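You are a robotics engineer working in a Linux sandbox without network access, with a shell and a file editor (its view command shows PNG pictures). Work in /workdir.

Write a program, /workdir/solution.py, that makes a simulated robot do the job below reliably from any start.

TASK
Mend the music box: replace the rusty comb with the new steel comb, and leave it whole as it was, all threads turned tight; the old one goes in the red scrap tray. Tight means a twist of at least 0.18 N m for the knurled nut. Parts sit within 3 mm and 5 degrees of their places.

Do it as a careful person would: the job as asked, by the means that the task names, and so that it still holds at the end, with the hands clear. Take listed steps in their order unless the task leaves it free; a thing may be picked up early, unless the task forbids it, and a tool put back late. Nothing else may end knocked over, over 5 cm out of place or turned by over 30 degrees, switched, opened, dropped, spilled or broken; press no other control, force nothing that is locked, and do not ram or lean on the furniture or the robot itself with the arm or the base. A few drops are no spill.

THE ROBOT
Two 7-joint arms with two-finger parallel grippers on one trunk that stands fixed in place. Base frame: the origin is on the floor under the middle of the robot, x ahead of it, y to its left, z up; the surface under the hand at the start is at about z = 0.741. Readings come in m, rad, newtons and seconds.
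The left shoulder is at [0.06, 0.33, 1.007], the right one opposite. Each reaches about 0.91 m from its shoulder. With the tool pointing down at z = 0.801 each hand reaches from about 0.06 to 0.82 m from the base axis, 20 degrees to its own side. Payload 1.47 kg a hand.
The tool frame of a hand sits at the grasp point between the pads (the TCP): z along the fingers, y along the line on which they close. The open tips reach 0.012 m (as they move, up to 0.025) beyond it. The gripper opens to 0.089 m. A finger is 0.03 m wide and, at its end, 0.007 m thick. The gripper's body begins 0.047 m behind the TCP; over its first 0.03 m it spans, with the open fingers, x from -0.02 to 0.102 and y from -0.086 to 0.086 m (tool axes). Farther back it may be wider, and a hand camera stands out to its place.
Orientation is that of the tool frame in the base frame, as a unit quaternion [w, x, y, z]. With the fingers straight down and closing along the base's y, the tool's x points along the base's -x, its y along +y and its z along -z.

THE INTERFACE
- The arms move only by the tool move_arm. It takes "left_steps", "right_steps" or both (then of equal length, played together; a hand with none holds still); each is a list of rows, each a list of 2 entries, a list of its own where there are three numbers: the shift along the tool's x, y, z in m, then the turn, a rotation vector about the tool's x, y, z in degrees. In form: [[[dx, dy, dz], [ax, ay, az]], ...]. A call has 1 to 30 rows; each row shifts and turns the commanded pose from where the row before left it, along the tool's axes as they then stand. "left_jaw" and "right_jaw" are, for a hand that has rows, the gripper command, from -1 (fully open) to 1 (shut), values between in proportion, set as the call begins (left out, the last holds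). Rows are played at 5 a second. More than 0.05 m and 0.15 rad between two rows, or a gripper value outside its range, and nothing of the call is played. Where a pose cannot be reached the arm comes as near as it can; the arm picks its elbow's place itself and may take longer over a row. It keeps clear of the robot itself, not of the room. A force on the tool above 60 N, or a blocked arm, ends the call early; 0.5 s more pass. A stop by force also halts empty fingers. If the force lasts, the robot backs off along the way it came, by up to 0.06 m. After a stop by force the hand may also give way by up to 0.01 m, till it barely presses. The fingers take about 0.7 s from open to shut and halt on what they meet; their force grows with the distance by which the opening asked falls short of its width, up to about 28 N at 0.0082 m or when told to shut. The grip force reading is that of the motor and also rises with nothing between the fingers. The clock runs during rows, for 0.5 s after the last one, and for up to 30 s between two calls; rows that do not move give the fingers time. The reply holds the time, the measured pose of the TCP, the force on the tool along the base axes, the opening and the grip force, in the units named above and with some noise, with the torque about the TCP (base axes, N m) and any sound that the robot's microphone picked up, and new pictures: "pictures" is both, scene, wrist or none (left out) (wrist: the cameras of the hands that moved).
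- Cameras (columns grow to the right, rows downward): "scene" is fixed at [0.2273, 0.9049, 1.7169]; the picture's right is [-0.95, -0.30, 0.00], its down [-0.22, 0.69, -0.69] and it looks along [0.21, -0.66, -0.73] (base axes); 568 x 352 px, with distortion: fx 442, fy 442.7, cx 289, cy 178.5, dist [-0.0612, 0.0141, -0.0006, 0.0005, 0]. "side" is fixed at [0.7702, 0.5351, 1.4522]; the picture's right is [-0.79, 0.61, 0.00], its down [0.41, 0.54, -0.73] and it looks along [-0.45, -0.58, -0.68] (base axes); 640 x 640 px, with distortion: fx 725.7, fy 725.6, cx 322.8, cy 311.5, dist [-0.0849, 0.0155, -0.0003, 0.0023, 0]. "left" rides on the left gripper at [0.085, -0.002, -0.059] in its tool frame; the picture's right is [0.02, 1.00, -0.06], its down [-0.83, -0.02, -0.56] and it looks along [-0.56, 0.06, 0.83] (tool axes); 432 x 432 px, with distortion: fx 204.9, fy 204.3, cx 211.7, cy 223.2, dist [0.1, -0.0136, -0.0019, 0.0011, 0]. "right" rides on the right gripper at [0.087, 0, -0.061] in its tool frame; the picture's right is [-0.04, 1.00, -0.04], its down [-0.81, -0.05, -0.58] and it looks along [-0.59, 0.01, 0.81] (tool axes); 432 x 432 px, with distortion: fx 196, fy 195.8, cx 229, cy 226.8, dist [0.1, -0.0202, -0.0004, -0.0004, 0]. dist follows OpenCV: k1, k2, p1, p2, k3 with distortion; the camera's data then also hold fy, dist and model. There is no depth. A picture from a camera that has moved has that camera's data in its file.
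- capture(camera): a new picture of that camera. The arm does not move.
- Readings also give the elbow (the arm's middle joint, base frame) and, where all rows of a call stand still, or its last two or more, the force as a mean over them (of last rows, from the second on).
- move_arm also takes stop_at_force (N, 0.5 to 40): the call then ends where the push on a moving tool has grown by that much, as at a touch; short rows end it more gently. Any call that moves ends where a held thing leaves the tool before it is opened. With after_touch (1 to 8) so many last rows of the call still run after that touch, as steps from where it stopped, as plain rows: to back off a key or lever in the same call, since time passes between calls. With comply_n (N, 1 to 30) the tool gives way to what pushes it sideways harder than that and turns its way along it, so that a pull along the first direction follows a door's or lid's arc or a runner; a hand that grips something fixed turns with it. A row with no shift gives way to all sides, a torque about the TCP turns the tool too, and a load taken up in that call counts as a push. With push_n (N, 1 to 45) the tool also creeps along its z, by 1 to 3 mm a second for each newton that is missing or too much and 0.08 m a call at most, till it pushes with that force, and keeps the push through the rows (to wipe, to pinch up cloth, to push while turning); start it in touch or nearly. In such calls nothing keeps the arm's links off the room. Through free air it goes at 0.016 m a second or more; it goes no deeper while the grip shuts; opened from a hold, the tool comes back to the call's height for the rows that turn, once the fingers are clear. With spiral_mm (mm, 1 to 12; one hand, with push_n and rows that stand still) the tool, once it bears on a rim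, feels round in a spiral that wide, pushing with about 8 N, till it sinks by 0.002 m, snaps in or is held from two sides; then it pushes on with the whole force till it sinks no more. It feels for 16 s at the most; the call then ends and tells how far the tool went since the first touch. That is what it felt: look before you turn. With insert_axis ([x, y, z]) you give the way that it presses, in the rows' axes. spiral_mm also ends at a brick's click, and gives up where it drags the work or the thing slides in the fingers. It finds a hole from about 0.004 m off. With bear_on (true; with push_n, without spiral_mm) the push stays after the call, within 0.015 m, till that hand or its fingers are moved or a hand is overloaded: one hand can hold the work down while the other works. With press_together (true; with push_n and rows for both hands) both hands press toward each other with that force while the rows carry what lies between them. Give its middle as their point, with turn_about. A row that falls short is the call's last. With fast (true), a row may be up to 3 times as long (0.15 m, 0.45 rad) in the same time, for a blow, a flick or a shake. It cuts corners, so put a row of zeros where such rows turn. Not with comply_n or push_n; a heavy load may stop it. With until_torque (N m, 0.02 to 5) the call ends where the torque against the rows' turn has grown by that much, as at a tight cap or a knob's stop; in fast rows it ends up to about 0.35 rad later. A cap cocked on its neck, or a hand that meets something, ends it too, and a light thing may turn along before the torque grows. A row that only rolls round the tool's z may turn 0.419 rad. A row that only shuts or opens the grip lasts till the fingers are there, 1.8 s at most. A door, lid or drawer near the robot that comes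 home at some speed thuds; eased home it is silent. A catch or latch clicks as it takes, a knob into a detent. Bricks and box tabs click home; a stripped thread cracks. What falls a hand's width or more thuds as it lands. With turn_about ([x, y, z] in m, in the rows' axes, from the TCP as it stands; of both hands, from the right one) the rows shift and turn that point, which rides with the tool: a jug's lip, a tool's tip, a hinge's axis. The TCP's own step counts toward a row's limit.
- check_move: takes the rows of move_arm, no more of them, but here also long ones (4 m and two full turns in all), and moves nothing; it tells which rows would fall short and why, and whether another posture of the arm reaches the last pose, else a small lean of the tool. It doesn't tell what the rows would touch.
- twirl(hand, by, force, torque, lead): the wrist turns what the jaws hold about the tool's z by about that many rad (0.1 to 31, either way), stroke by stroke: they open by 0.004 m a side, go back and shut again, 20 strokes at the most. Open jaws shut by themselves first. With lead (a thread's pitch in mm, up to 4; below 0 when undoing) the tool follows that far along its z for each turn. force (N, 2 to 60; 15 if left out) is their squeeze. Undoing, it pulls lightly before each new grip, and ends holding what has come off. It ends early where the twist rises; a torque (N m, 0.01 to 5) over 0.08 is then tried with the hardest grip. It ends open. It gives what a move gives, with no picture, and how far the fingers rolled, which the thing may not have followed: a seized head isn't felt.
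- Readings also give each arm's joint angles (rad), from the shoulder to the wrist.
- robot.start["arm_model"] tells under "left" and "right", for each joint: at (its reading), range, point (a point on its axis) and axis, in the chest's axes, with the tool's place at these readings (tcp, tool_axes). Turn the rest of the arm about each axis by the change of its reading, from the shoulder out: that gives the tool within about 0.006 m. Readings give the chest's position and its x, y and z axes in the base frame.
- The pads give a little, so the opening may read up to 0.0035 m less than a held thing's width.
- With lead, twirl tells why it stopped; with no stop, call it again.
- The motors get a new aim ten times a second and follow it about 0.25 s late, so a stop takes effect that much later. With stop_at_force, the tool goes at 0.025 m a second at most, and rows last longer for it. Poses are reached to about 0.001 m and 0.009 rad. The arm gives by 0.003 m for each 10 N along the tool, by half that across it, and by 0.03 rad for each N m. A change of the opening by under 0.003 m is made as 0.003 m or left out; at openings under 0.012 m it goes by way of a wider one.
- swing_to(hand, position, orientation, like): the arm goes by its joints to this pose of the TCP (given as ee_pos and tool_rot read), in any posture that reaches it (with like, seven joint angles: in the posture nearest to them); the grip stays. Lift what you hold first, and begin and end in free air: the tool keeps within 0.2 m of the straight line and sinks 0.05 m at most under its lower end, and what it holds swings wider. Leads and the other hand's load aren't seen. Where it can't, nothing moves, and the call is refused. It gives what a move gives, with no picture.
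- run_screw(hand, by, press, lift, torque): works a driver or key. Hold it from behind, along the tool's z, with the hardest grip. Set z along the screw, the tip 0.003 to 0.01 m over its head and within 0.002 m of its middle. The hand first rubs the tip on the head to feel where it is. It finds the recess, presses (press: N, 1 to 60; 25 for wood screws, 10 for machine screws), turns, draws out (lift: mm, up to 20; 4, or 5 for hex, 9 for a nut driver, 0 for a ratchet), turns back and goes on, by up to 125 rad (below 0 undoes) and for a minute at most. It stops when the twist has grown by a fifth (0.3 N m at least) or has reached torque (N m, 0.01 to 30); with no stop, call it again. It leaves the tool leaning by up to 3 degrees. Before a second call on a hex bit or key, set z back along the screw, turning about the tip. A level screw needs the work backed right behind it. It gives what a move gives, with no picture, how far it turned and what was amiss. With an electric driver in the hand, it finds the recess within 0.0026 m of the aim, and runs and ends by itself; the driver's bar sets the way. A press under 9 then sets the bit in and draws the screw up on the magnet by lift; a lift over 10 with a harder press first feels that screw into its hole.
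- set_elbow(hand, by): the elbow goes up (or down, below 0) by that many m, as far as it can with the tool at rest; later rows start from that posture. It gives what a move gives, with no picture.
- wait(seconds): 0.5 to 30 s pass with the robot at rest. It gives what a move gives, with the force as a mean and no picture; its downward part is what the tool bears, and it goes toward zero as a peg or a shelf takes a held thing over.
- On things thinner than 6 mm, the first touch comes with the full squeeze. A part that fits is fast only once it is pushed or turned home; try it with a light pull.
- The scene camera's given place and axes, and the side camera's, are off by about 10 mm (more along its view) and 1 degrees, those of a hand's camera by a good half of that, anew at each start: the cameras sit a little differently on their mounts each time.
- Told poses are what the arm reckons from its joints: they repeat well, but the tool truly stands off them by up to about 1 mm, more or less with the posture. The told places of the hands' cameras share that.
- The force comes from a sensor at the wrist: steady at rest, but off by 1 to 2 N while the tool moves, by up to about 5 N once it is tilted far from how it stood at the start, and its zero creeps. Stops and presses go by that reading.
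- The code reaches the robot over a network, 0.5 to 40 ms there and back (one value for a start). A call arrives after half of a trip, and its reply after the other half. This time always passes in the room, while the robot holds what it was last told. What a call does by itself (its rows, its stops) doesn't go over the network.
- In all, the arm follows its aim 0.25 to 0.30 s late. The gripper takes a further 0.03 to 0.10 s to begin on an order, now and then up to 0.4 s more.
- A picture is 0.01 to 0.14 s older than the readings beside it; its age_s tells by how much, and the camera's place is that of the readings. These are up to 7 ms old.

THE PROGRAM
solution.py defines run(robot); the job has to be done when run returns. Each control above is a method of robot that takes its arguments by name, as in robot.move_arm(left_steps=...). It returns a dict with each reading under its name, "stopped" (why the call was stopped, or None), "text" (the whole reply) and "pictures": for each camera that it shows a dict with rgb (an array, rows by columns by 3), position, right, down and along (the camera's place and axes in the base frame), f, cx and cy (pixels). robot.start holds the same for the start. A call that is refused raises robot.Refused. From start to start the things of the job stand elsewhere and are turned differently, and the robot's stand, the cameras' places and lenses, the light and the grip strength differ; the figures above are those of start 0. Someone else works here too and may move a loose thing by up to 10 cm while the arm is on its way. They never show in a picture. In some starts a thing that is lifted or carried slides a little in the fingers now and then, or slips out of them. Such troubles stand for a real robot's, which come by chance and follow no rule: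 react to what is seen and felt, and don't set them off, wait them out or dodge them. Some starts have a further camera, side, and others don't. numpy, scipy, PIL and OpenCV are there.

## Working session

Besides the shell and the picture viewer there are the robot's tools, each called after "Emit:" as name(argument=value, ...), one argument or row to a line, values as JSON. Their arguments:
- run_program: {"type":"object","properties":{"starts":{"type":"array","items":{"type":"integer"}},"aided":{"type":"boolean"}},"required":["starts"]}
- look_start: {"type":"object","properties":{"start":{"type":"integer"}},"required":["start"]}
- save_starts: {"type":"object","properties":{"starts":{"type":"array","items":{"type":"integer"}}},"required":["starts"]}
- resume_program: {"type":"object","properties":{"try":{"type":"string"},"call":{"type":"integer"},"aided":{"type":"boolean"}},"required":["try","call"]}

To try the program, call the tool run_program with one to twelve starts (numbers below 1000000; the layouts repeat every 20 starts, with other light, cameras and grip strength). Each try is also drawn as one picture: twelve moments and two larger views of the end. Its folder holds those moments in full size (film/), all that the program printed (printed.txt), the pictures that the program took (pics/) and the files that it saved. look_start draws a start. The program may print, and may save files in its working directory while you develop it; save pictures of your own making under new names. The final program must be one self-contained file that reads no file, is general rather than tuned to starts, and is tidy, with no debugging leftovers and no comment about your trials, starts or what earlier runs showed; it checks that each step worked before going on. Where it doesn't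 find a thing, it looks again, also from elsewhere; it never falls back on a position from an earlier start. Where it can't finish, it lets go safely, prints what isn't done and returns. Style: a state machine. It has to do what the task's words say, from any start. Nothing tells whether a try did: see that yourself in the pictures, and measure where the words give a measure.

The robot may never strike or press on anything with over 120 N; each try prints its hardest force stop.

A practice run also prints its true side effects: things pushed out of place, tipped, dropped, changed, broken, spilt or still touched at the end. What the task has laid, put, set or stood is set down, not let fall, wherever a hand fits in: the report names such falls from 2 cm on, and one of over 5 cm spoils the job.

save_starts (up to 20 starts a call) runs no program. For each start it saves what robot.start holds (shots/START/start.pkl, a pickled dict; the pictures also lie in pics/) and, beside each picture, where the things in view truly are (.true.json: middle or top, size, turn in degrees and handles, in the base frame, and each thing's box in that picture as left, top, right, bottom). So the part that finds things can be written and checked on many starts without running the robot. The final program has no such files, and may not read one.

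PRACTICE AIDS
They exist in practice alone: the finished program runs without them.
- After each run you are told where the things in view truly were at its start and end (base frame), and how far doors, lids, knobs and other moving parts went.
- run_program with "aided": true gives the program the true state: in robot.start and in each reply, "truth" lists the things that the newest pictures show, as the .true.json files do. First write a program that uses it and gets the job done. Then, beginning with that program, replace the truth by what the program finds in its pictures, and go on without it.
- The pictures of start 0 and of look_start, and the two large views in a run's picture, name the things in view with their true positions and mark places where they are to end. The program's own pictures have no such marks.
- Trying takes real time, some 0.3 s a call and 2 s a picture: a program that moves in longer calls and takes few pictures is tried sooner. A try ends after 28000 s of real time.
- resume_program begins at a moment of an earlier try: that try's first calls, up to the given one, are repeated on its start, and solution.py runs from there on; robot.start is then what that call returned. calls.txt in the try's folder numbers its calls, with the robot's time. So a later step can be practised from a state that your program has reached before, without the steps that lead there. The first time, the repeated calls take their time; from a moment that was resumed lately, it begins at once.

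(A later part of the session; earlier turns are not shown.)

```bash
cd /workdir && cat src/b_vision2.py src/d_world.py
```

```text
# ---------------------------------------------------------------- finding a part in any pose

def steps(span, spacing=0.008):
    count = int(np.ceil(norm(span) / spacing))
    return (np.arange(count)[:, None] + 0.5) / count * span


class Body:
    """The surface of prisms with holes, for telling how it shows from any side.

    facets holds a point and a normal as long as its area; ridges a point, a direction
    and the normals of the two faces that meet there. The points count from the middle.
    """

    def __init__(self, prisms, holes, bore):
        self.facets, self.ridges = [], []
        for number, (ring, axis) in enumerate(prisms):
            self.add_prism(ring, axis, ends=(1,) if number else (0, 1))
        for x, y, top in holes:
            for z, outward in ((0, -UP), (top, UP)):
                self.ridges += [(row[:3], np.cross(UP, row[3:]), outward, outward) for row in circle(x, y, z, bore, 10)]
        self.facets, self.ridges = np.float32(self.facets), np.float32(self.ridges)
        self.middle = (self.ridges[:, 0].min(0) + self.ridges[:, 0].max(0)) / 2
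        self.facets[:, 0] -= self.middle
        self.ridges[:, 0] -= self.middle

    def add_prism(self, ring, axis, ends):
        sides = np.roll(ring, -1, 0) - ring
        normals, along, hub = unit(np.cross(sides, axis)), unit(axis), ring.mean(0)
        for start, side, normal, last in zip(ring, sides, normals, np.roll(normals, 1, 0)):
            points = (start + steps(side)[:, None] + steps(axis)).reshape(-1, 3)
            self.facets += [(point, normal * norm(side) * norm(axis) / len(points)) for point in points]
            self.ridges += [(point, along, normal, last) for point in start + steps(axis)]
            area = np.cross(start - hub, side) @ along / 2
            for end in ends:
                outward = along if end else -along
                self.ridges += [(point, unit(side), normal, outward) for point in start + end * axis + steps(side)]
                self.facets += [(end * axis + hub + share * (start + side / 2 - hub), outward * area / 2)
                                for share in (0.5, 0.87)]


def laid_flat(turns):
    """The nearest orientations in which one of a thing's axes is upright."""
    up = turns[..., 2, :]
    axis = np.sign(up) * (np.abs(up) == np.abs(up).max(-1, keepdims=True))
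    swing = np.cross(axis, up)
    return turns @ Rotation.from_rotvec(unit(swing) * np.arcsin(norm(swing))[..., None]).as_matrix()


class Change:
    """Where a view differs from an earlier one from its place, or else from the bare table.

    Its maps are those of an ideal pinhole camera. The standing solids hide what is behind them.
    """

    FOCAL = 220

    def __init__(self, view, earlier, level, standing):
        self.camera = camera = view.camera()
        rays = level_grid(UP, 1.0, 1 / self.FOCAL) @ camera.R.T
        self.points = points = camera.p + rays * (level - camera.p[2]) / np.minimum(rays[..., 2:], -0.01)
        now = view.sample(view.project(points))
        before = earlier.sample(earlier.project(points)) if earlier else cv2.medianBlur(now.astype(np.uint8), 201)
        self.edges = edge_field(now, None, thinning=2).astype(np.complex64)
        before, now = (np.sqrt(cv2.GaussianBlur(np.float32(image), (0, 0), 0.8) + 10) for image in (before, now))
        before *= np.median(now / before)
        differs = norm(np.maximum(np.maximum(cv2.erode(before, None) - now, now - cv2.dilate(before, None)), 0))
        self.evidence = np.clip(4 * differs / np.maximum(cv2.dilate(differs, disc(6)), 1.2) - 2, -0.7, 1)
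        self.depth = np.where(view.frames(view.project(points)), np.float32(np.inf), 0)
        self.depth[[0, -1]] = self.depth[:, [0, -1]] = 0
        for pose, solid in [(view.tool, grown(view.fingers, 0.004)), *standing]:
            self.depth[:] = np.minimum(self.depth, first_hit(camera.p, rays, pose, solid) + 0.008)

    def ignore(self, pose, solid):
        """Takes away the evidence where a solid shows."""
        eye = self.camera.p
        self.evidence[first_hit(eye, self.points - eye, pose, grown(solid, 0.0035)) < np.inf] = 0

    def look_up(self, x, y, z):
        """The cells of the maps for points in the camera's frame, and whether these are in sight."""
        row, column = (np.clip(k / z * self.FOCAL + self.FOCAL + 0.5, 0, 2 * self.FOCAL).astype(int) for k in (x, y))
        cells = row * len(self.depth) + column
        return cells, (z > 0) & (z < self.depth.take(cells))

    def scores(self, body, places, turns):
        """For many poses of a body: how far its silhouette has changed, and how well its ridges show."""
        eyes = np.einsum("nij,ni->nj", turns, self.camera.p - places).astype(np.float32)
        places = np.float32(self.camera.inside(places).T[..., None])
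        turns = np.float32((self.camera.R.T @ turns).transpose(1, 0, 2))

        def facing(rows, k):
            return eyes @ rows[:, k].T - (rows[:, 0] * rows[:, k]).sum(1)

        cells, seen = self.look_up(*(turns @ body.facets[:, 0].T + places))
        area = (np.maximum(facing(body.facets, 1), 0) * seen * self.evidence.take(cells)).sum(1) / norm(eyes)
        (x, y, z), (dx, dy, dz) = turns @ body.ridges[:, 0].T + places, turns @ body.ridges[:, 1].T
        cells, seen = self.look_up(x, y, z)
        seen &= np.maximum(facing(body.ridges, 2), facing(body.ridges, 3)) > 0
        dx, dy, edges = dx - dz * x / z, dy - dz * y / z, self.edges.take(cells)
        agreement = ((dy * dy - dx * dx) * edges.real - 2 * dx * dy * edges.imag) / (dx * dx + dy * dy + 0.05)
        return 4 * area / norm(body.facets[:, 1]).sum(), 1.5 * ((agreement - 0.08) * seen).mean(1)


class Hunt:
    """The pose of a body that best explains the changes, bred from random poses round the seeds
    and from the hinted poses.

    sunk tells which points lie inside other things. cover and edges say how well the
    body's silhouette and its ridges are borne out.
    """

    FLIPS = Rotation.from_euler("ZY", [(z, y) for z in (0, 180) for y in range(0, 360, 45)], degrees=True).as_matrix()

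    def __init__(self, body, changes, seeds, hints, sunk):
        self.body, self.changes, self.sunk = body, changes, sunk
        self.random = np.random.default_rng(0)
        places = self.random.choice(seeds, 5000) + self.random.normal(0, 0.003, (5000, 3))
        turns = Rotation.from_euler("ZXY", self.random.uniform(-1, 1, (5000, 3)) * [np.pi, 0.6, np.pi]).as_matrix()
        for number, hint in enumerate(hints):
            places[number], turns[number] = hint(body.middle), hint.R
        best = np.argsort(-self.rate(places, turns)[0])[:200]
        places, turns, _ = self.breed(places[best], turns[best], 0.015, 0.001)
        for _ in range(2):
            flipped = np.tile(turns[0] @ self.FLIPS, (2, 1, 1))
            flipped = np.r_[flipped, Rotation.random(32, self.random).as_matrix()]
            places = np.tile(places[0], (len(flipped), 1))
            flat = self.breed(places, laid_flat(flipped), 0.006, 0.0004, level=True)
            places, turns, scores = self.breed(places, flipped, 0.006, 0.0004)
            if flat[2][0] > scores[0] - 0.15:
                places, turns, _ = flat
        self.pose = Pose(places[0] - turns[0] @ body.middle, turns[0])
        _, (self.cover,), (self.edges,) = self.rate(places[:1], turns[:1])

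    def rate(self, places, turns):
        cover, edges = np.mean([change.scores(self.body, places, turns) for change in self.changes], 0)
        points = self.body.ridges[::7, 0] @ turns.transpose(0, 2, 1) + places[:, None]
        return cover + 6 * edges - 5 * self.sunk(points).mean(1), cover, edges

    def breed(self, places, turns, widest, finest, level=False, litter=20):
        """Improves poses by ever smaller random moves and drops the worst; gives the best first."""
        points = self.body.ridges[:, 0]
        lever = np.sqrt(((points ** 2).sum(1)[:, None] - points ** 2).max(0))
        for spread in np.geomspace(widest, finest, 24):
            family = np.arange(len(places)) * litter
            places, turns = np.repeat(places, litter, 0), np.repeat(turns, litter, 0)
            moves = self.random.normal(0, spread, (2, *places.shape))
            shifts, swings = moves * self.random.integers(2, size=moves.shape)
            shifts[family] = swings[family] = 0
            places = places + np.einsum("nij,nj->ni", turns, shifts)
            turns = turns @ Rotation.from_rotvec(swings / lever * (turns[:, 2] if level else 1)).as_matrix()
            scores = self.rate(places, turns)[0]
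            best = family + scores.reshape(-1, litter).argmax(1)
            best = best[np.argsort(-scores[best])[:max(int(0.9 * len(best)), 4)]]
            places, turns, scores = places[best], turns[best], scores[best]
        return places, turns, scores


def changed_places(changes, centre, half, sunk):
    """The points in space at which most views have changed."""
    points = (level_grid(centre, half, 0.005)[:, :, None] + np.arange(0.005, 0.12, 0.01)[:, None] * UP).reshape(-1, 3)
    votes = 0
    for change in changes:
        cells, seen = change.look_up(*change.camera.inside(points).T)
        votes = votes + seen * cv2.blur(change.evidence, (5, 5)).take(cells)
    votes = np.where(sunk(points), -np.inf, votes)
    return points[votes >= votes.max() - 0.4 * abs(votes.max())]


# ---------------------------------------------------------------- the things

SLIDES = (0, 0.012, -0.012, 0.024, -0.024, 0.037, -0.037)


class Grip:
    """A way to hold a part: the tool's pose in its frame and the width between the pads.

    With an upright grip the part can be set down the right way up.
    """

    def __init__(self, tips, approach, closing, width, cost, upright=True):
        approach, closing = np.array(approach, float), np.array(closing, float)
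        self.pose = Pose(tips - approach * finger_tip(width), np.c_[np.cross(closing, approach), closing, approach])
        self.width, self.cost, self.upright = width, cost, upright


class Part:
    """A loose part: its shape, how it is gripped, its seat on the box and where it is now."""

    def __init__(self, name, metal, scale, solid, outline, holes, bore, grip_height, seat):
        self.name, self.metal = name, metal
        self.solid = solid * scale
        self.shape = Shape(scaled(outline, scale), np.array(holes) * scale, bore * scale, None, 0.5)
        self.width, self.height = 2 * self.solid[0, 1, 0], self.solid[0, 1, 2]
        self.grip_height = grip_height
        self.seat = Pose(np.array(seat) * scale)
        self.round = len(holes) == 1
        self.toothed = len(solid) > 1
        self.body = Body(self.prisms(), self.shape.holes, self.shape.bore)
        self.grips = sorted([*self.top_grips(), *self.other_grips()], key=lambda grip: grip.cost)
        self.pose = None
        self.sure = True
        self.on_studs = self.tight = self.fallen = False

    def prisms(self):
        """The part as profiles, each with the line along which it is drawn out."""
        if self.round:
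            wheel, collar = (circle(0, 0, self.height / 2, share * self.width, 16)[:, :3] for share in (0.49, 0.31))
            return [(wheel, UP * self.height / 2), (collar[::-1], -UP * self.height / 2)]
        (back, end, _), (front, _, top) = self.solid[0]
        tips, _, thin = self.solid[-1, 1]
        profile = [(back, 0), (back, top), (front, top)] + [(front, thin), (tips, thin)] * self.toothed + [(tips, 0)]
        return [(np.array([(x, end, z) for x, z in profile]), np.array([0, -2 * end, 0]))]

    def top_grips(self):
        """The grips from above; those at the middle and at full depth cost nothing."""
        for angle, slide, rise in product(np.radians(range(0, 360, 15) if self.round else (90, -90)),
                                          (0, 0.008, -0.008) if self.round else SLIDES,
                                          (0, (0.35 if self.round else 0.2) * self.height)):
            yield Grip(slide * heading(angle) + UP * (self.grip_height + rise), -UP, heading(angle + np.pi / 2),
                       self.width, 20 * abs(slide) + 60 * rise)

    def other_grips(self):
        """The grips for a part that lies on its side or on its back."""
        if self.round:
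            for angle in np.radians(range(0, 360, 15)):
                closing = heading(angle + np.pi / 2)
                yield Grip(UP * 0.4 * self.height, UP, closing, 0.62 * self.width, 2, False)
                slant = turn(closing * np.radians(62))
                yield Grip(UP * 0.75 * self.height - slant @ (UP * 0.0035 + heading(angle) * 0.004), -slant @ UP,
                           closing, self.width, 1.5)
            return
        back, front = self.solid[0, 0, 0], self.solid[-1, 1, 0]
        for slide, way in product(SLIDES, (1, -1)):
            cost = 2.5 - 12 * abs(slide)
            for side, depth in product((1, -1), (0.003, -0.002)):
                yield Grip([side * depth, slide, self.height / 2], [side, 0, 0], way * UP, self.height,
                           cost - 60 * depth, False)
            if self.toothed:
                yield Grip([(back + front) / 2, slide, 0.7 * self.height], UP, [way, 0, 0], front - back, cost, False)

    def points(self, pose=None):
        return (pose or self.pose)(self.body.ridges[:, 0] + self.body.middle)

    @property
    def middle(self):
        return self.pose(self.body.middle)

    def looks_right(self, view, pose):
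        """Whether the colour at a pose is that of the part's metal; glare may be brass or steel."""
        points = pose(skin(self.solid * [0.7, 0.7, 1], 0.003))
        points = points[view.sees(points)]
        if not len(points):
            return False
        red, green, blue = np.median(view.sample(view.project(points)[None])[0], 0) + 12
        if green > 245:
            return self.metal != "rust"
        return self.metal == ("brass" if green > 1.42 * blue and red < 1.38 * green else
                              "rust" if red > 1.28 * green else "steel")

    def slack(self, sideways, upward):
        """The freedoms of a fit in which the part stays level."""
        return [sideways, sideways, upward, 0, 0, 0 if self.round else 0.05]

    def borne_out(self, fit):
        return fit.edges > (0.3 if self.round else 0.47) and fit.holes > 0.45


def make_nut(name, scale, y):
    return Part(name, "brass", scale, blocks((-0.013, 0.013, -0.013, 0.013, 0, 0.016)),
                circle(0, 0, 0.016, 0.0126, 28), [(0, 0, 0.016)], 0.003, 0.0045, (0, y, NUT_SEAT))


def make_bar(scale):
    return Part("clamp bar", "brass", scale, blocks((-0.009, 0.009, -0.052, 0.052, 0, 0.009)),
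                rectangle(-0.009, 0.009, -0.052, 0.052, 0.009),
                [(0, STUD_Y, 0.009), (0, -STUD_Y, 0.009)], 0.0035, 0.002, (0, 0, BAR_SEAT))


def make_comb(name, metal, scale):
    teeth = rectangle(0.009, 0.0415, -0.054, 0.054, 0.003)
    outline = np.r_[rectangle(-0.009, 0.009, -0.055, 0.055, 0.012), teeth[teeth[:, 3] > 0.5]]
    solid = blocks((-0.009, 0.009, -0.055, 0.055, 0, 0.012), (0.009, 0.0415, -0.054, 0.054, 0, 0.003))
    return Part(name, metal, scale, solid, outline, [(0, STUD_Y, 0.012), (0, -STUD_Y, 0.012)], 0.0035, 0.005,
                (0, 0, COMB_SEAT))


class Tray:
    def __init__(self, pose, half):
        self.pose, self.half = pose, half

    @property
    def shape(self):
        x, y = self.half
        return Shape(rectangle(-x, x, -y, y, TRAY_RIM), channel=redness)

    @property
    def solid(self):
        x, y = self.half
        wall = 0.005
        return blocks((-x, wall - x, -y, y, 0, TRAY_RIM), (x - wall, x, -y, y, 0, TRAY_RIM),
                      (-x, x, -y, wall - y, 0, TRAY_RIM), (-x, x, y - wall, y, 0, TRAY_RIM),
                      (-x, x, -y, y, 0, TRAY_FLOOR))

    def holds(self, part):
        points = self.pose.inside(part.points())
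        return (np.abs(points[:, :2]) < self.half).all() and points[:, 2].min() < TRAY_FLOOR + 0.004

    def refit(self, views, solids=()):
        """Fits the rim's place and size, from the outside in; gives how well the pictures bear it out."""
        slack = np.array([0.02, 0.02, 0.2, 0.1, 0.1])
        self.half = self.half + 0.006

        def unpack(x):
            x = x * slack
            return self.pose.nudged([x[0], x[1], 0, 0, 0, x[2]]), np.r_[1 + x[3:], 1]

        def residuals(x):
            pose, stretch = unpack(x)
            return np.concatenate([sighting.errors(pose, stretch=stretch) for sighting in sightings] + [x])

        for reach in (0.02, 0.01, 0.003):
            sightings = [Sighting(view, self.shape, self.pose, reach, solids) for view in views]
            self.pose, stretch = unpack(least_squares(residuals, np.zeros(5), max_nfev=15, x_scale=0.2).x)
            self.half = self.half * stretch[:2]
        return Fit(views, self.shape, self.pose, [0.001, 0.001, 0, 0, 0, 0], [0.002], solids).edges


class Bench:
    """The table top as the survey shows it: where it is bare, and what stands around."""

    CELL = 0.005

    def __init__(self, views, table, solids):
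        self.grid = level_grid(np.array([0.5, 0.0, table]), (0.4, 0.7), self.CELL)
        bare, pale, seen, behind = (np.zeros(self.grid.shape[:2], bool) for _ in range(4))
        for view in views:
            rgb, valid = view.flatten(self.grid, solids)
            behind |= view.flatten(self.grid)[1] & ~valid
            log = np.log(cv2.medianBlur(rgb.astype(np.uint8), 3) + 12.0)
            colour = np.dstack([log[..., 0] - log[..., 1], log[..., 1] - log[..., 2], 0.2 * log[..., 1]])
            near = valid & (np.abs(self.grid[..., 0] - 0.42) < 0.15) & (np.abs(self.grid[..., 1]) < 0.45)
            bare |= valid & (norm((colour - np.median(colour[near], 0)) * [1, 0.6, 1]) < 0.14)
            red, _, blue = np.moveaxis(log - np.median(log[near], 0), -1, 0)
            pale |= valid & (blue > 0.2) & (blue > red + 0.2)
            seen |= valid
        other = cv2.morphologyEx(np.uint8(~bare & (seen | ~behind)), cv2.MORPH_OPEN, disc(2))
        leaflet, self.leaflet = self.find_leaflet(pale)
        self.beyond = (cv2.morphologyEx(other, cv2.MORPH_OPEN, disc(16)) | leaflet) > 0
        self.room = cv2.distanceTransform(1 - (other | leaflet), cv2.DIST_L2, 3) * self.CELL
        self.inset = cv2.distanceTransform(np.uint8(~self.beyond), cv2.DIST_L2, 3) * self.CELL

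    def find_leaflet(self, pale):
        """The large pale thing at the back: its cells, and points on its face, which leans away."""
        back = cv2.morphologyEx(np.uint8(pale & (self.grid[..., 0] > 0.5)), cv2.MORPH_CLOSE, disc(2))
        count, labels, stats, _ = cv2.connectedComponentsWithStats(back, connectivity=4)
        cells, areas = np.zeros_like(back), stats[1:, cv2.CC_STAT_AREA]
        if count < 2 or areas.max() * self.CELL ** 2 < 0.008:
            return cells, np.zeros((0, 3))
        hull = cv2.convexHull(cv2.findNonZero(np.uint8(labels == areas.argmax() + 1)))
        cv2.fillConvexPoly(cells, hull, 1)
        hull = cv2.approxPolyDP(hull, 3, True)[:, 0]
        ends = self.grid[hull[:, 1], hull[:, 0]]
        sides = np.roll(ends, -1, 0) - ends
        front = (ends + sides / 2)[:, 0] < ends[:, 0].mean()
        foot = (np.abs(sides[:, 1]) * front).argmax()
        points = self.grid[::2, ::2][cells[::2, ::2] > 0]
        along = (points - ends[foot]) @ unit(sides[foot])
        depth = np.abs(np.cross(unit(sides[foot]), points - ends[foot])[:, 2])
        within = (along > along[depth < 0.04].min() - 0.01) & (along < along[depth < 0.04].max() + 0.01)
        return cells, (points + np.minimum(0.015 + 1.5 * depth, 0.3)[:, None] * UP)[within]

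    def at(self, layer, points):
        cells = np.rint((np.asarray(points)[..., :2] - self.grid[0, 0, :2]) / self.CELL).astype(int)
        cells = np.clip(cells, 0, np.array(layer.shape) - 1)
        return layer[cells[..., 0], cells[..., 1]]


def find_box(views, centre, half):
    """The box by the edges of its brass plate: pose (or its half turn), scale and score."""
    grid = level_grid(centre + UP * PLATE_TOP, half, 0.003)
    plate = rectangle(*(np.array(PLATE) - [BOX_MIDDLE, BOX_MIDDLE, 0, 0]), 0)
    scales = (0.9, 0.94, 0.98, 1.02, 1.06, 1.1, 1.14)
    brass = False
    for rgb, valid in (view.flatten(grid) for view in views):
        brass = brass | valid & (yellowness(rgb) > np.median(yellowness(rgb)) + 0.25)
    best = search(views, [scaled(plate, s) for s in scales], grid, np.radians(np.arange(-90, 90, 3)), yellowness,
                  allowed=cv2.blur(np.float32(brass), (41, 41)) > 0.08)
    score, middle, number = peaks(best, grid, 1, 0.05)[0]
    return middle @ Pose((-BOX_MIDDLE * scales[number], 0, -PLATE_TOP)), scales[number], score


def half_turned(box, scale):
    return box @ Pose.level((2 * BOX_MIDDLE * scale, 0, 0), np.pi)


def find_tray(views, centre, half, solids):
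    grid = level_grid(centre + UP * 0.015, half, 0.003)
    halves = [np.array([x, y]) for x in (0.048, 0.056) for y in (0.072, 0.082)]
    outlines = [rectangle(-x, x, -y, y, 0) for x, y in halves]
    best = search(views, outlines, grid, np.radians(np.arange(-90, 90, 4)), redness, solids)
    score, pose, number = peaks(best, grid, 1, 0.05)[0]
    return Tray(pose.shifted(-UP * 0.015), halves[number]), score
```

```bash
cd /workdir && cat src/b_vision.py; cat devwrap.py drop_test.py dev_solution.py lv.py sm.py vw.py
```

```text
# ---------------------------------------------------------------- vision

PLAIN_MOUNT = np.array([0, 0, 0, 0, 0, 0, 0.005])


def goldness(rgb):
    return np.sqrt(np.maximum(rgb[..., 1] - 0.5 * rgb[..., 2], 0) + 20) / 4


def yellowness(rgb):
    return np.log((rgb[..., 1] + 12) / (rgb[..., 2] + 12))


def redness(rgb):
    return np.sqrt(np.maximum(rgb[..., 0] - 1.4 * rgb[..., 1], 0) + 10) / 4


def greyness(rgb):
    return np.log((rgb[..., 2] + 12) / (rgb[..., 0] + 12))


class View:
    """A picture of a hand camera.

    mount corrects the camera's told data (shift, turn, focal length); its views share it.
    """

    def __init__(self, picture, mount, tool, opening):
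        self.image = picture["rgb"].astype(np.float32)
        self.size = self.image.shape[1::-1]
        self.focal = np.array([picture["f"], picture.get("fy", picture["f"])])
        self.centre = np.array([picture["cx"], picture["cy"]])
        self.dist = picture.get("dist", np.zeros(5))
        left, _, right = np.linalg.svd(np.array([picture[k] for k in ("right", "down", "along")]).T)
        self.told = Pose(picture["position"], left @ right)
        self.mount, self.tool = mount, tool
        self.fingers = hand_solid(opening)[:-1]
        self.fields = {}

    def camera(self, mount=None):
        mount = self.mount if mount is None else mount
        return self.told @ Pose(mount[:3], turn(mount[3:6]))

    def project(self, points, mount=None):
        mount = self.mount if mount is None else mount
        local = self.camera(mount).inside(points)
        x, y = (local[..., k] / np.maximum(local[..., 2], 1e-3) for k in (0, 1))
        k1, k2, p1, p2, k3 = self.dist
        r2 = np.minimum(x * x + y * y, 3.0)
        radial = 1 + r2 * (k1 + r2 * (k2 + r2 * k3))
        bent = [x * radial + 2 * p1 * x * y + p2 * (r2 + 2 * x * x),
                y * radial + 2 * p2 * x * y + p1 * (r2 + 2 * y * y)]
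        return np.stack(bent, -1) * self.focal * (1 + mount[6]) + self.centre

    def sample(self, pixels):
        pixels = pixels.astype(np.float32)
        return cv2.remap(self.image, pixels[..., 0], pixels[..., 1], cv2.INTER_LINEAR,
                         borderMode=cv2.BORDER_REPLICATE)

    def frames(self, pixels):
        return ((pixels > 4) & (pixels < np.array(self.size) - 5)).all(-1)

    def sees(self, points, solids=()):
        seen, eye = self.frames(self.project(points)), self.camera().p
        for pose, solid in [(self.tool, self.fingers), *solids]:
            seen &= first_hit(eye, points - eye, pose, solid) > 1 - 0.002 / norm(points - eye)
        return seen

    def edges(self, channel):
        if channel not in self.fields:
            self.fields[channel] = edge_field(self.image, channel)
        return self.fields[channel]

    def flatten(self, grid, solids=()):
        """The picture laid on a grid of points, and where on it the picture is valid."""
        coarse = self.sees(grid[::3, ::3], solids).astype(np.uint8)
        coarse = cv2.erode(coarse, np.ones((3, 3), np.uint8))
        valid = np.repeat(np.repeat(coarse, 3, 0), 3, 1)[:grid.shape[0], :grid.shape[1]]
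        return self.sample(self.project(grid)), valid > 0


def disc(size):
    return cv2.getStructuringElement(cv2.MORPH_ELLIPSE, (size + 1, size + 1))


def level_grid(centre, half, cell):
    x, y = (np.arange(-round(h / cell), round(h / cell) + 1) * cell for h in np.broadcast_to(half, 2))
    return centre + np.stack(np.meshgrid(x, y, [0.0], indexing="ij"), -1)[:, :, 0]


def edge_field(rgb, channel, thinning=0):
    """Edges as complex numbers of at most unit length.

    With a channel they point the way in which it falls. Without one any change of colour
    counts, and the angle is doubled so that the sense of the change doesn't matter; these
    fade beside a stronger edge within thinning pixels.
    """
    layers = channel(rgb)[..., None] if channel else np.log(rgb + 20)
    layers = np.atleast_3d(cv2.GaussianBlur(layers, (0, 0), 0.9))
    slope = np.gradient(layers, axis=0) + 1j * np.gradient(layers, axis=1)
    if channel:
        return -slope[..., 0] / (np.abs(slope[..., 0]) + 0.04)
    return (slope ** 2).sum(-1) / (cv2.dilate((np.abs(slope) ** 2).sum(-1), disc(2 * thinning)) + 0.03 ** 2)


def search(views, outlines, grid, yaws, channel=None, solids=(), allowed=True):
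    """Slides level outlines over a grid; gives the best score there is for each cell,
    with the yaw and the outline's number that reached it."""
    cell = grid[1, 0, 0] - grid[0, 0, 0]
    field, cover = 0, 0
    for view in views:
        rgb, valid = view.flatten(grid, solids)
        weight = valid / norm(grid - view.camera().p) ** 4
        field, cover = field + edge_field(rgb, channel) * weight, cover + weight
    field = field / (cover + 1e-9)
    margin = int(max(norm(outline[:, :2]).max() for outline in outlines) / cell) + 2
    shape = [fft.next_fast_len(n + margin) for n in field.shape]
    spectrum = fft.fft2(field.astype(np.complex64), shape)
    best = np.full(field.shape + (3,), -1.0)
    for number, outline in enumerate(outlines):
        for yaw in yaws:
            spin = np.exp(1j * yaw)
            places = (outline[:, 0] + 1j * outline[:, 1]) * spin / cell
            normals = ((outline[:, 3] + 1j * outline[:, 4]) * spin) ** (1 if channel else 2)
            stamp = np.zeros(shape, np.complex64)
            np.add.at(stamp, (np.rint(places.real).astype(int), np.rint(places.imag).astype(int)), normals)
            score = fft.ifft2(spectrum * fft.fft2(stamp).conj()).real / len(outline)
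            score = score[:field.shape[0], :field.shape[1]]
            better = (score > best[..., 0]) & allowed
            best[better, 0], best[better, 1:] = score[better], (yaw, number)
    return best


def peaks(best, grid, count, apart):
    """The highest scores of a search, as (score, pose, outline number)."""
    scores, found = best[..., 0].copy(), []
    for _ in range(count):
        at = np.unravel_index(scores.argmax(), scores.shape)
        found.append((scores[at], Pose.level(grid[at], best[at][1]), int(best[at][2])))
        scores[norm(grid - grid[at]) < apart] = -1
    return found


def across_edges(view, pose, outline):
    """An outline's pixels, its outward normals in the picture, and pixels per metre along them."""
    points, outward = pose(outline[:, :3]), outline[:, 3:] @ pose.R.T
    pixels = view.project(points)
    along = unit(view.project(points + 0.001 * np.cross(pose.R[:, 2], outward)) - pixels)
    across = along[:, ::-1] * [1, -1]
    gain = ((view.project(points + 0.001 * outward) - pixels) * across).sum(-1) * 1000
    return pixels, across * np.where(gain < 0, -1, 1)[:, None], np.abs(gain)


def find_edges(view, pose, outline, reach, channel):
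    """Looks across an outline, up to reach metres, for the picture's edges.

    Gives the outline's points that have one, its pixels and the picture's normals there.
    """
    if not len(outline):
        return np.zeros((0, 3)), np.zeros((0, 2)), np.zeros((0, 2))
    pixels, across, gain = across_edges(view, pose, outline)
    span = np.maximum(gain * reach, 1.5)
    steps = np.arange(-np.ceil(span.max()) - 3, np.ceil(span.max()) + 3.1, 0.5)
    line = pixels[:, None] + steps[:, None] * across[:, None]
    rgb = sum(view.sample(line + k * across[:, None, ::-1] * [1, -1]) for k in (-1, 0, 1)) / 3
    if channel:
        slope = -np.gradient(cv2.GaussianBlur(channel(rgb), (7, 1), 1.2), axis=1)
    else:
        slope = norm(np.gradient(cv2.GaussianBlur(np.sqrt(rgb + 10) / 5, (7, 1), 1.2), axis=1))
    crest = (slope >= np.roll(slope, 1, 1)) & (slope > np.roll(slope, -1, 1))
    liking = crest * slope * np.maximum(1 - 0.6 * (steps / span[:, None]) ** 2, 0)
    rows, at = np.arange(len(outline)), liking[:, 1:-1].argmax(1) + 1
    before, top, after = (slope[rows, at + k] for k in (-1, 0, 1))
    offset = steps[at] + 0.25 * np.clip((after - before) / (2 * top - before - after + 1e-9), -1, 1)
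    found = liking[rows, at] > 0.012
    return outline[found, :3], (pixels + offset[:, None] * across)[found], across[found]


def find_hole(view, pose, radius, reach):
    """The pixel of the round hole nearest to the pose, in its plane, and how clear it is."""
    cell = radius / 8
    local = level_grid(np.zeros(3), reach + 3 * radius, cell)
    rgb = view.sample(view.project(pose(local)))
    distance = norm(local) / radius
    middle = len(local) // 2
    near = distance[middle - 20:middle + 21, middle - 20:middle + 21]
    ring, disc = (np.float32(k / k.sum()) for k in ((near > 1.4) & (near < 2.2), near < 0.8))
    log = np.log(rgb + 12)
    face = cv2.filter2D(log, -1, ring)
    grain = np.maximum(cv2.filter2D(log * log, -1, ring) - face ** 2, 0).sum(-1)
    contrast = (cv2.filter2D(log * log, -1, disc) - 2 * cv2.filter2D(log, -1, disc) * face + face ** 2).sum(-1)
    clarity = np.sqrt(np.maximum(contrast, 0)) / (np.sqrt(grain) + 0.05) * (norm(local) <= reach)
    centre = local[np.unravel_index(clarity.argmax(), clarity.shape)]
    for _ in range(4):
        offset = (local - centre) / radius
        distance = norm(offset)
        basis = np.dstack([np.ones_like(distance), offset[..., :2]])
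        ring = (distance > 1.4) & (distance < 2.2)
        change = norm(rgb - basis @ np.linalg.lstsq(basis[ring], rgb[ring], rcond=None)[0])
        weight = np.clip(2 * change / (np.median(change[distance < 0.9]) + 1e-6) - 0.5, 0, 1)
        weight = weight * np.clip((1.45 - distance) / 0.2, 0, 1) + 1e-9
        centre = (local * weight[..., None]).sum((0, 1)) / weight.sum()
    return view.project(pose(centre)), clarity.max()


class Shape:
    """How a thing looks from above: its outline, its round holes and the channel it shows in."""

    def __init__(self, outline, holes=(), bore=0.0, channel=None, edge_weight=0.8):
        self.outline, self.holes = outline, np.array(holes, float).reshape(-1, 3)
        self.bore, self.channel, self.edge_weight = bore, channel, edge_weight


class Sighting:
    """The edges and holes of a shape that one view shows near a pose."""

    def __init__(self, view, shape, pose, reach, solids=()):
        self.view, self.shape = view, shape
        self.outline = shape.outline[view.sees(pose(shape.outline[:, :3]), solids)]
        self.points, self.pixels, self.across = find_edges(view, pose, self.outline, reach, shape.channel)
        self.which = np.flatnonzero(view.sees(pose(shape.holes), solids))
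        found = [find_hole(view, Pose(pose(shape.holes[k]), pose.R), shape.bore, reach) for k in self.which]
        self.hole_pixels = np.array([pixel for pixel, _ in found]).reshape(-1, 2)
        self.clarity = np.array([clarity for _, clarity in found])

    def hole_errors(self, pose, mount=None, holes=None):
        holes = self.shape.holes if holes is None else holes
        return self.view.project(pose(holes[self.which]), mount) - self.hole_pixels

    def errors(self, pose, mount=None, stretch=1.0, holes=None):
        """Weighted pixel errors, flattened for outliers."""
        edges = ((self.view.project(pose(self.points * stretch), mount) - self.pixels) * self.across).sum(-1)
        weights = np.minimum(self.clarity / 3, 1)[:, None] * 5
        return np.r_[soften(edges, 0.6) * self.shape.edge_weight,
                     (soften(self.hole_errors(pose, mount, holes), 0.7) * weights).ravel()]

    def edge_scores(self, pose):
        pixels, across, _ = across_edges(self.view, pose, self.outline)
        normals = (across[:, 1] + 1j * across[:, 0]) ** (1 if self.shape.channel else 2)
        columns, rows = np.rint(np.clip(pixels, 0, np.array(self.view.size) - 1)).astype(int).T
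        return (self.view.edges(self.shape.channel)[rows, columns] * normals.conj()).real

    def hole_scores(self, pose):
        return np.clip(self.clarity / 2 - 0.5, 0, 1) * np.clip(2.5 - norm(self.hole_errors(pose)), 0, 1)


def soften(errors, width):
    return np.sign(errors) * width * np.sqrt(np.log1p((errors / width) ** 2))


class Fit:
    """A shape's pose fitted to views.

    slack is how far the pose may be off, in its six freedoms; zero holds a freedom still.
    edges and holes, each from 0 to 1, say how well the pictures bear the pose out.
    """

    def __init__(self, views, shape, pose, slack, reaches, solids=()):
        slack = np.array(slack, float)
        free = np.diag(slack)[:, slack > 0]
        start, step = pose, np.zeros(free.shape[1])

        def residuals(x):
            at = start.nudged(free @ x)
            return np.concatenate([sighting.errors(at) for sighting in sightings] + [x])

        for reach in reaches:
            sightings = [Sighting(view, shape, pose, reach, solids) for view in views]
            step = least_squares(residuals, step, max_nfev=15, x_scale=0.2).x
            pose = start.nudged(free @ step)
        edges = np.concatenate([sighting.edge_scores(pose) for sighting in sightings])
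        holes = np.concatenate([sighting.hole_scores(pose) for sighting in sightings])
        self.pose = pose
        self.edges = edges.sum() / max(len(edges), 0.3 * len(shape.outline))
        self.holes = holes.sum() / max(len(holes), len(shape.holes), 1)


def plate_shape(scale, with_nuts=False):
    bores = [(0, y, NUT_TOP) for y in (STUD_Y, -STUD_Y)] if with_nuts else []
    return Shape(scaled(rectangle(*PLATE, PLATE_TOP), scale), np.array(bores) * scale, 0.003 * scale, goldness)


def box_cover(box, scale):
    """What stands on the plate and may hide its edges."""
    stack = blocks((-0.013, 0.042, -0.055, 0.055, COMB_SEAT, NUT_SEAT))
    return [(box, np.concatenate([grown(BOX_SOLID[2:], 0.002), stack]) * scale)]


def calibrate(views, box, scale, first, with_mount, load):
    """Fits the box's pose, and with_mount the camera's mount, to views from all round.

    The first time the nuts are still on: their bores count too, and the box's height and
    scale are fitted. The mount changes in place. Gives the box's pose and scale, and how
    well the edges (in the worst view) and the bores agree.
    """
    mount = views[0].mount
    slack = np.r_[np.array([0.006] * 3 + [0.01] * 3 + [0.005]) * with_mount,
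                  0.02, 0.02, 0.02 * first, 0.1, 0.05 * first, 0.0015, 0.0015]
    start = np.r_[PLAIN_MOUNT if with_mount else mount, box.p, box.yaw, scale, 0.0007, 0.0007]
    plate, x = plate_shape(1.0, first), np.zeros(len(slack))

    def unpack(x):
        values = start + slack * x
        bores = plate.holes * values[11] + values[12:12 + len(plate.holes), None] * UP
        return values[:7], Pose.level(values[7:10], values[10]), values[11], bores

    def residuals(x):
        new_mount, new_box, new_scale, bores = unpack(x)
        errors = [sighting.errors(new_box, new_mount, new_scale / scale, bores) for sighting in sightings]
        return np.concatenate(errors + [x])

    for reach in (0.012, 0.006, 0.004, 0.002, 0.0015):
        mount[:], box, scale, bores = unpack(x)
        shape = Shape(scaled(plate.outline, scale), bores if reach < 0.005 else (), 0.003 * scale, goldness)
        sightings = [Sighting(view, shape, box, reach, box_cover(box, scale) + load(view)) for view in views]
        x = least_squares(residuals, x, max_nfev=20, x_scale=0.2).x
    mount[:], box, scale, bores = unpack(x)
    edges = min(np.r_[sighting.edge_scores(box), 0].mean() for sighting in sightings)
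    holes = np.concatenate([sighting.hole_scores(box) for sighting in sightings] + [[0]]).mean()
    return box, scale, edges, holes
"""dev only: runs prog.Job with logging; keeps prints tiny."""
import sys,pickle,builtins,traceback,copy,os,json
sys.path.insert(0,'/workdir')
import numpy as np
np.set_printoptions(precision=4,suppress=True,linewidth=200)
import importlib.util
def load_prog(path):
    spec=importlib.util.spec_from_file_location('prog',path); m=importlib.util.module_from_spec(spec); sys.modules['prog']=m; spec.loader.exec_module(m); return m
LOG=[None]; N=[0]; REC=[]; TRUTH={}; SHORT=[]
def KEY(p): return {'clamp bar':'brass clamp bar','left nut':'knurled nut','right nut':'knurled nut'}.get(p.name,p.name)
def log(*a):
    LOG[0].write(' '.join(str(x) for x in a)+'\n'); LOG[0].flush()
class Spy:
    def __init__(s,r): s.r=r; s.start=r.start; s.Refused=r.Refused; s.t=0
    def __getattr__(s,k):
        f=getattr(s.r,k)
        def g(**kw):
            N[0]+=1
            r=f(**kw); s.t=r.get('t',s.t)
            side=kw.get('hand') or ('left' if 'left_steps' in kw else 'right')
            if 'truth' in r:
                for t in r['truth']: TRUTH.setdefault(t['name'],[])
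                for n in {t['name'] for t in r['truth']}: TRUTH[n]=[t for t in r['truth'] if t['name']==n]
            if side+'_ee_pos' in r:
                o={a:b for a,b in kw.items() if not a.endswith('steps')}
                extra=[l for l in r['text'].split('\n') if not l.startswith(('left_','right_','chest','t:','stopped','truth','left joints','right joints'))]
                log('   #%d %.1f %s %s n%d'%(N[0],s.t,k[:5],side[0],len(kw.get(side+'_steps',[]))),o,'p',r[side+'_ee_pos'],'F',r.get(side+'_mean force',r[side+'_contact_force']),'T',r[side+'_ft_torque'],'w',r[side+'_grip_width'],'j',np.round(r[side+'_joint angles'],1)[[0,1,2,6]],r['stopped'] or '',extra or '')
            return r
        return g
def state_of(job):
    j=copy.copy(job); d=dict(j.__dict__); robots=[a.robot for a in job.arms]; replies=[a.reply for a in job.arms]
    for a in job.arms: a.robot=None; a.reply={k:v for k,v in a.reply.items() if k not in('pictures',)}
    try: return pickle.dumps(d)
    finally:
        for a,r,q in zip(job.arms,robots,replies): a.robot=r; a.reply=q
def main(robot,path='/workdir/prog.py',patch=None,resume=None):
    import shutil; shutil.copy(path,'prog_used.py')
    P=load_prog('prog_used.py'); LOG[0]=open('log.txt','w'); spy=Spy(robot)
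    def say(*a):
        log('SAY',*a); SHORT.append(' '.join(map(str,a)))
    P.print=say
    look=P.Arm.look
    def look2(a):
        v=look(a); v.call=N[0]
        REC.append(dict(call=N[0],hand=a.side,pic=a.reply['pictures'][a.side],p=v.tool.p,R=v.tool.R,w=a.opening,mount=a.mount.copy(),truth=a.reply.get('truth'),state=STATE[0],held=job.held.name if job.held else None))
        log('      view',N[0],'aim',a.aim,'err',((a.measured()-a.aim)*1e3).round(1),'twist model %.2f true %.2f'%(a.twist(a.aim),a.read('joint angles')[6]+np.pi))
        return v
    P.Arm.look=look2
    init=P.Fit.__init__
    def init2(f,views,shape,pose,slack,*a,**k):
        init(f,views,shape,pose,slack,*a,**k)
        if STATE[0]!='search_table' or f.edges>0.5: log('      fit',[getattr(v,'call',0) for v in views],'n%d h%d'%(len(shape.outline),len(shape.holes)),f.pose.p,'yaw %.1f tilt %.1f'%(np.degrees(f.pose.yaw),np.degrees(f.pose.tilt)),'d',((f.pose.p-pose.p)*1e3).round(1),'e %.2f h %.2f'%(f.edges,f.holes))
    P.Fit.__init__=init2
    cal=P.calibrate
    def cal2(views,*a):
        r=cal(views,*a); log('      calib',r[0].p,'%.2f s %.4f'%(np.degrees(r[0].yaw),r[1]),'e %.2f h %.2f'%r[2:4],views[0].mount); return r
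    P.calibrate=cal2
    touch=P.Workshop.touch
    def touch2(*a):
        r=touch(*a); log('NOTE rise %.1f'%(r*1e3)); return r
    P.Workshop.touch=touch2
    grope=P.Job.grope
    def grope2(j,*a):
        n=N[0]; r=grope(j,*a); log('NOTE grope',r,(N[0]-n)//2); return r
    P.Job.grope=grope2
    hunt=P.Hunt.__init__
    def hunt2(h,body,changes,*a):
        hunt(h,body,changes,*a); m=h.pose(body.middle); T=min(TRUTH.get(KEY(job.part),[]),key=lambda t:P.norm(t['centre']-m),default=None)
        log('NOTE hunt%d'%len(changes),(job.box.inside(m)*1e3).round().astype(int),'t%.0f c%.2f e%.2f'%(np.degrees(h.pose.tilt),h.cover,h.edges),T and 'off %.0f t%s'%(1e3*P.norm(T['centre']-m),T['tilt']))
    P.Hunt.__init__=hunt2
    P.View.__getstate__=lambda v: dict(v.__dict__,image=v.image.astype(np.uint8),fields={})
    P.View.__setstate__=lambda v,d: v.__dict__.update(d,image=d['image'].astype(np.float32))
    STATE=['']; SAVES={}
    job=P.Job(spy); state='survey'
    if resume:
        N[0]=resume[1]; sv=pickle.load(open('/workdir/runs/'+resume[0]+'/saves.pkl','rb')); k=max(c for c in sv if c<=N[0]); state,blob=sv[k]
        job.__dict__.update(pickle.loads(blob))
        for a in job.arms:
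            a.robot=spy
            if k!=N[0]: a.reply=robot.start; a.aim=a.measured()
    if patch: state=patch(P,job,log) or state
    for name in P.STATES if hasattr(P,'STATES') else 'survey calibrate begin_step prepare search_box search_table found drag hand_over locate grasp unscrew lift carry set_aside scrap put_on tighten recover finish give_up check_seat'.split():
        if hasattr(P.Job,name):
            def wrap(name,f):
                def g(self):
                    STATE[0]=name; tr=''
                    if self.steps:
                        key={'clamp bar':'brass clamp bar','left nut':'knurled nut','right nut':'knurled nut'}.get(self.part.name,self.part.name)
                        tr=[(t.get('centre'),t.get('yaw'),t.get('tilt')) for t in TRUTH.get(key,[])]
                    if name in('hand_over','drag'): log('NOTE',name)
                    log('STATE',name,'call',N[0],'t',spy.t,tr,'grip',None if self.grip is None else (self.grip.p*1e3).round(1))
                    if name in('begin_step','put_on','recover','search_box','search_table','found','tighten','carry','hand_over','locate'):
                        ov=self.__dict__.pop('overview',None); SAVES[N[0]]=(name,state_of(self))
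                        if ov: self.overview=ov
                    return f(self)
                return g
            setattr(P.Job,name,wrap(name,getattr(P.Job,name)))
    try: job.run(state)
    except Exception: log(traceback.format_exc()); SHORT.append(traceback.format_exc()[-400:])
    pickle.dump(REC,open('views.pkl','wb')); pickle.dump(SAVES,open('saves.pkl','wb'))
    print('|'.join(s[:70] for s in SHORT if not s.endswith(('aside','onto the studs','into the tray')) or ':' in s)[-60:])
import sys; sys.path.insert(0,'/workdir')
import devwrap, numpy as np
SEED=0; STEPS=range(8)
def patch(P,job,log):
    rng=np.random.default_rng(SEED+int(abs(job.arms[0].aim[:3].sum())*1e5)); done=set(); orig=P.Job.carry
    def carry(self):
        k=8-len(self.steps)
        if k in done or k not in STEPS or self.regrip: return orig(self)
        done.add(k); part,arm=self.part,self.arm
        side=rng.uniform(-1,1)*np.radians(110)+np.pi
        if part.toothed: side=(1 if part.metal=='steel' else -1)*np.radians(rng.uniform(50,170))
        d=P.heading(side); edge=min(0.13/abs(d[1]),(0.044 if d[0]<0 else .1)/abs(d[0]))+(0.0 if part.round else 0.02)
        p=part.seat.p*[1,1,0]+d*edge*rng.uniform(0.0,1)
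        pose=self.box@P.Pose.level(p+P.UP*(P.STUD_TIP*self.scale+0.011),rng.normal()*P.norm(p)*3)
        aim=arm.aim_at(pose@self.grip)
        if part.round: aim[3]=arm.aim[3]
        self.travel(aim)
        log('NOTE drop',part.name,(p[:2]*1e3).round())
        arm.pause(8,opening=part.width+0.006)
        if abs(arm.opening-self.choice.width)<.0046: arm.pause(2,opening=part.width+0.01)
        raise P.Setback('D')
    P.Job.carry=carry
def run(robot): devwrap.main(robot,patch=patch)
import sys; sys.path.insert(0,'/workdir')
import devwrap
def run(robot): devwrap.main(robot)
"""lv.py rundir from to : compact log by call range;  lv.py rundir : SAY/STATE only"""
import sys,re,glob
d=glob.glob('/workdir/runs/'+sys.argv[1].replace(':','_start'))[0]
L=open(d+'/log.txt').read().split('\n'); n=0
def short(l):
    l=re.sub(r'\[?"(left|right) joints allow[^"]*"\]?','',l)
    l=re.sub(r'stopped in row (\d+) \(\w+ hand\): the force on the tool changed.*',r'TOUCH\1',l)
    l=re.sub(r'(\d\.\d{4})\d+',r'\1',l)
    for a,b in (("{'pictures': 'wrist'}",'pic'),("'",""),('move_ ',''),('stop_at_force','saf'),('left_',''),('right_',''),(' {}',''),(',',''),('hand: left ',''),('hand: right ',''),('fingers rolled','rolled')): l=l.replace(a,b)
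    l=re.sub(r'(?<![\d])0\.(?=\d)','.',l); l=re.sub(r' +',' ',l).replace('[ ','[').replace(' ]',']')
    return l[:230]
for l in L:
    m=re.match(r'\s+#(\d+)',l)
    if m: n=int(m.group(1))
    if len(sys.argv)==2:
        if l.startswith(('SAY','Trace','  File','NOTE')) or 'Error' in l: print(n,l[4:130])
    elif int(sys.argv[2])<=n<=int(sys.argv[3]):
        if l.strip().startswith('view') and 'v' not in sys.argv[4:]: continue
        if 'T' not in sys.argv[4:]: l=re.sub(r' T \[[^\]]*\]','',l)
        print(short(l))
import sys,re,glob
for d in sorted(glob.glob('runs/'+sys.argv[1].replace(':','_start')+('' if ':' in sys.argv[1] else '*'))):
    o=[];n=0;lo=int(sys.argv[2]) if len(sys.argv)>2 else 0
    for l in open(d+'/log.txt'):
        l=l.rstrip(); m=re.match(r'\s+#(\d+)',l)
        if m: n=int(m[1])
        if n<lo or not(l.startswith(('SAY','NOTE','  File')) or 'Error' in l): continue
        if re.match(r'NOTE rise -?[01]\.',l) or l.endswith('carry: D') or (l.startswith('SAY') and ':' not in l and l.endswith(('aside','studs','tray'))): continue
        l=re.sub(r'^(SAY|NOTE) ','',l); l=re.sub(r'stopped in row \d+ \((\w)\w+ hand\):',r'(\1)',l); l=re.sub(r'; the commanded.*','',l); l=re.sub('Not done.*','NOT DONE',l)
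        l=re.sub(r' +',' ',l.replace('the ','').replace('0.','.')).replace('[ ','[').replace('. ',' ').replace('.]',']')
        o.append('%d %s'%(n,l[:90]))
    print('==',d[5:],'|'.join(o))
import pickle,glob,sys,numpy as np,cv2
from prog import *
from mont import rgbm
np.set_printoptions(precision=4,suppress=True,linewidth=200)
_c={}
def recs(run):
    if run not in _c: _c[run]={d['call']:d for d in pickle.load(open(glob.glob('/workdir/runs/'+run.replace(':','_start'))[0]+'/views.pkl','rb'))}
    return _c[run]
def mk(d): 
    v=View(d['pic'],d['mount'].copy(),Pose(d['p'],d['R']),d['w']); return v
def get(run,call): return mk(recs(run)[call])
def draw(v,pts,col=(0,255,0),k=2,im=None):
    if im is None: im=cv2.resize(v.image.astype(np.uint8),None,fx=k,fy=k,interpolation=cv2.INTER_CUBIC)
    uv=v.project(pts) if pts.shape[-1]==3 else pts
    for u in uv.reshape(-1,2): cv2.circle(im,(int((u[0]+.5)*k),int((u[1]+.5)*k)),1,col,-1)
    return im
if __name__=='__main__':
    ims=[]
    for a in sys.argv[1:]:
        if ':' in a: run=a; continue
        a=str(min(recs(run),key=lambda c:abs(c-int(a)))); im=recs(run)[int(a)]['pic']['rgb'].copy(); cv2.putText(im,run+' '+a,(2,14),0,.5,(255,255,255),1); ims.append(im)
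    rgbm(ims,'v/a.png',min(3,len(ims)),1)
```

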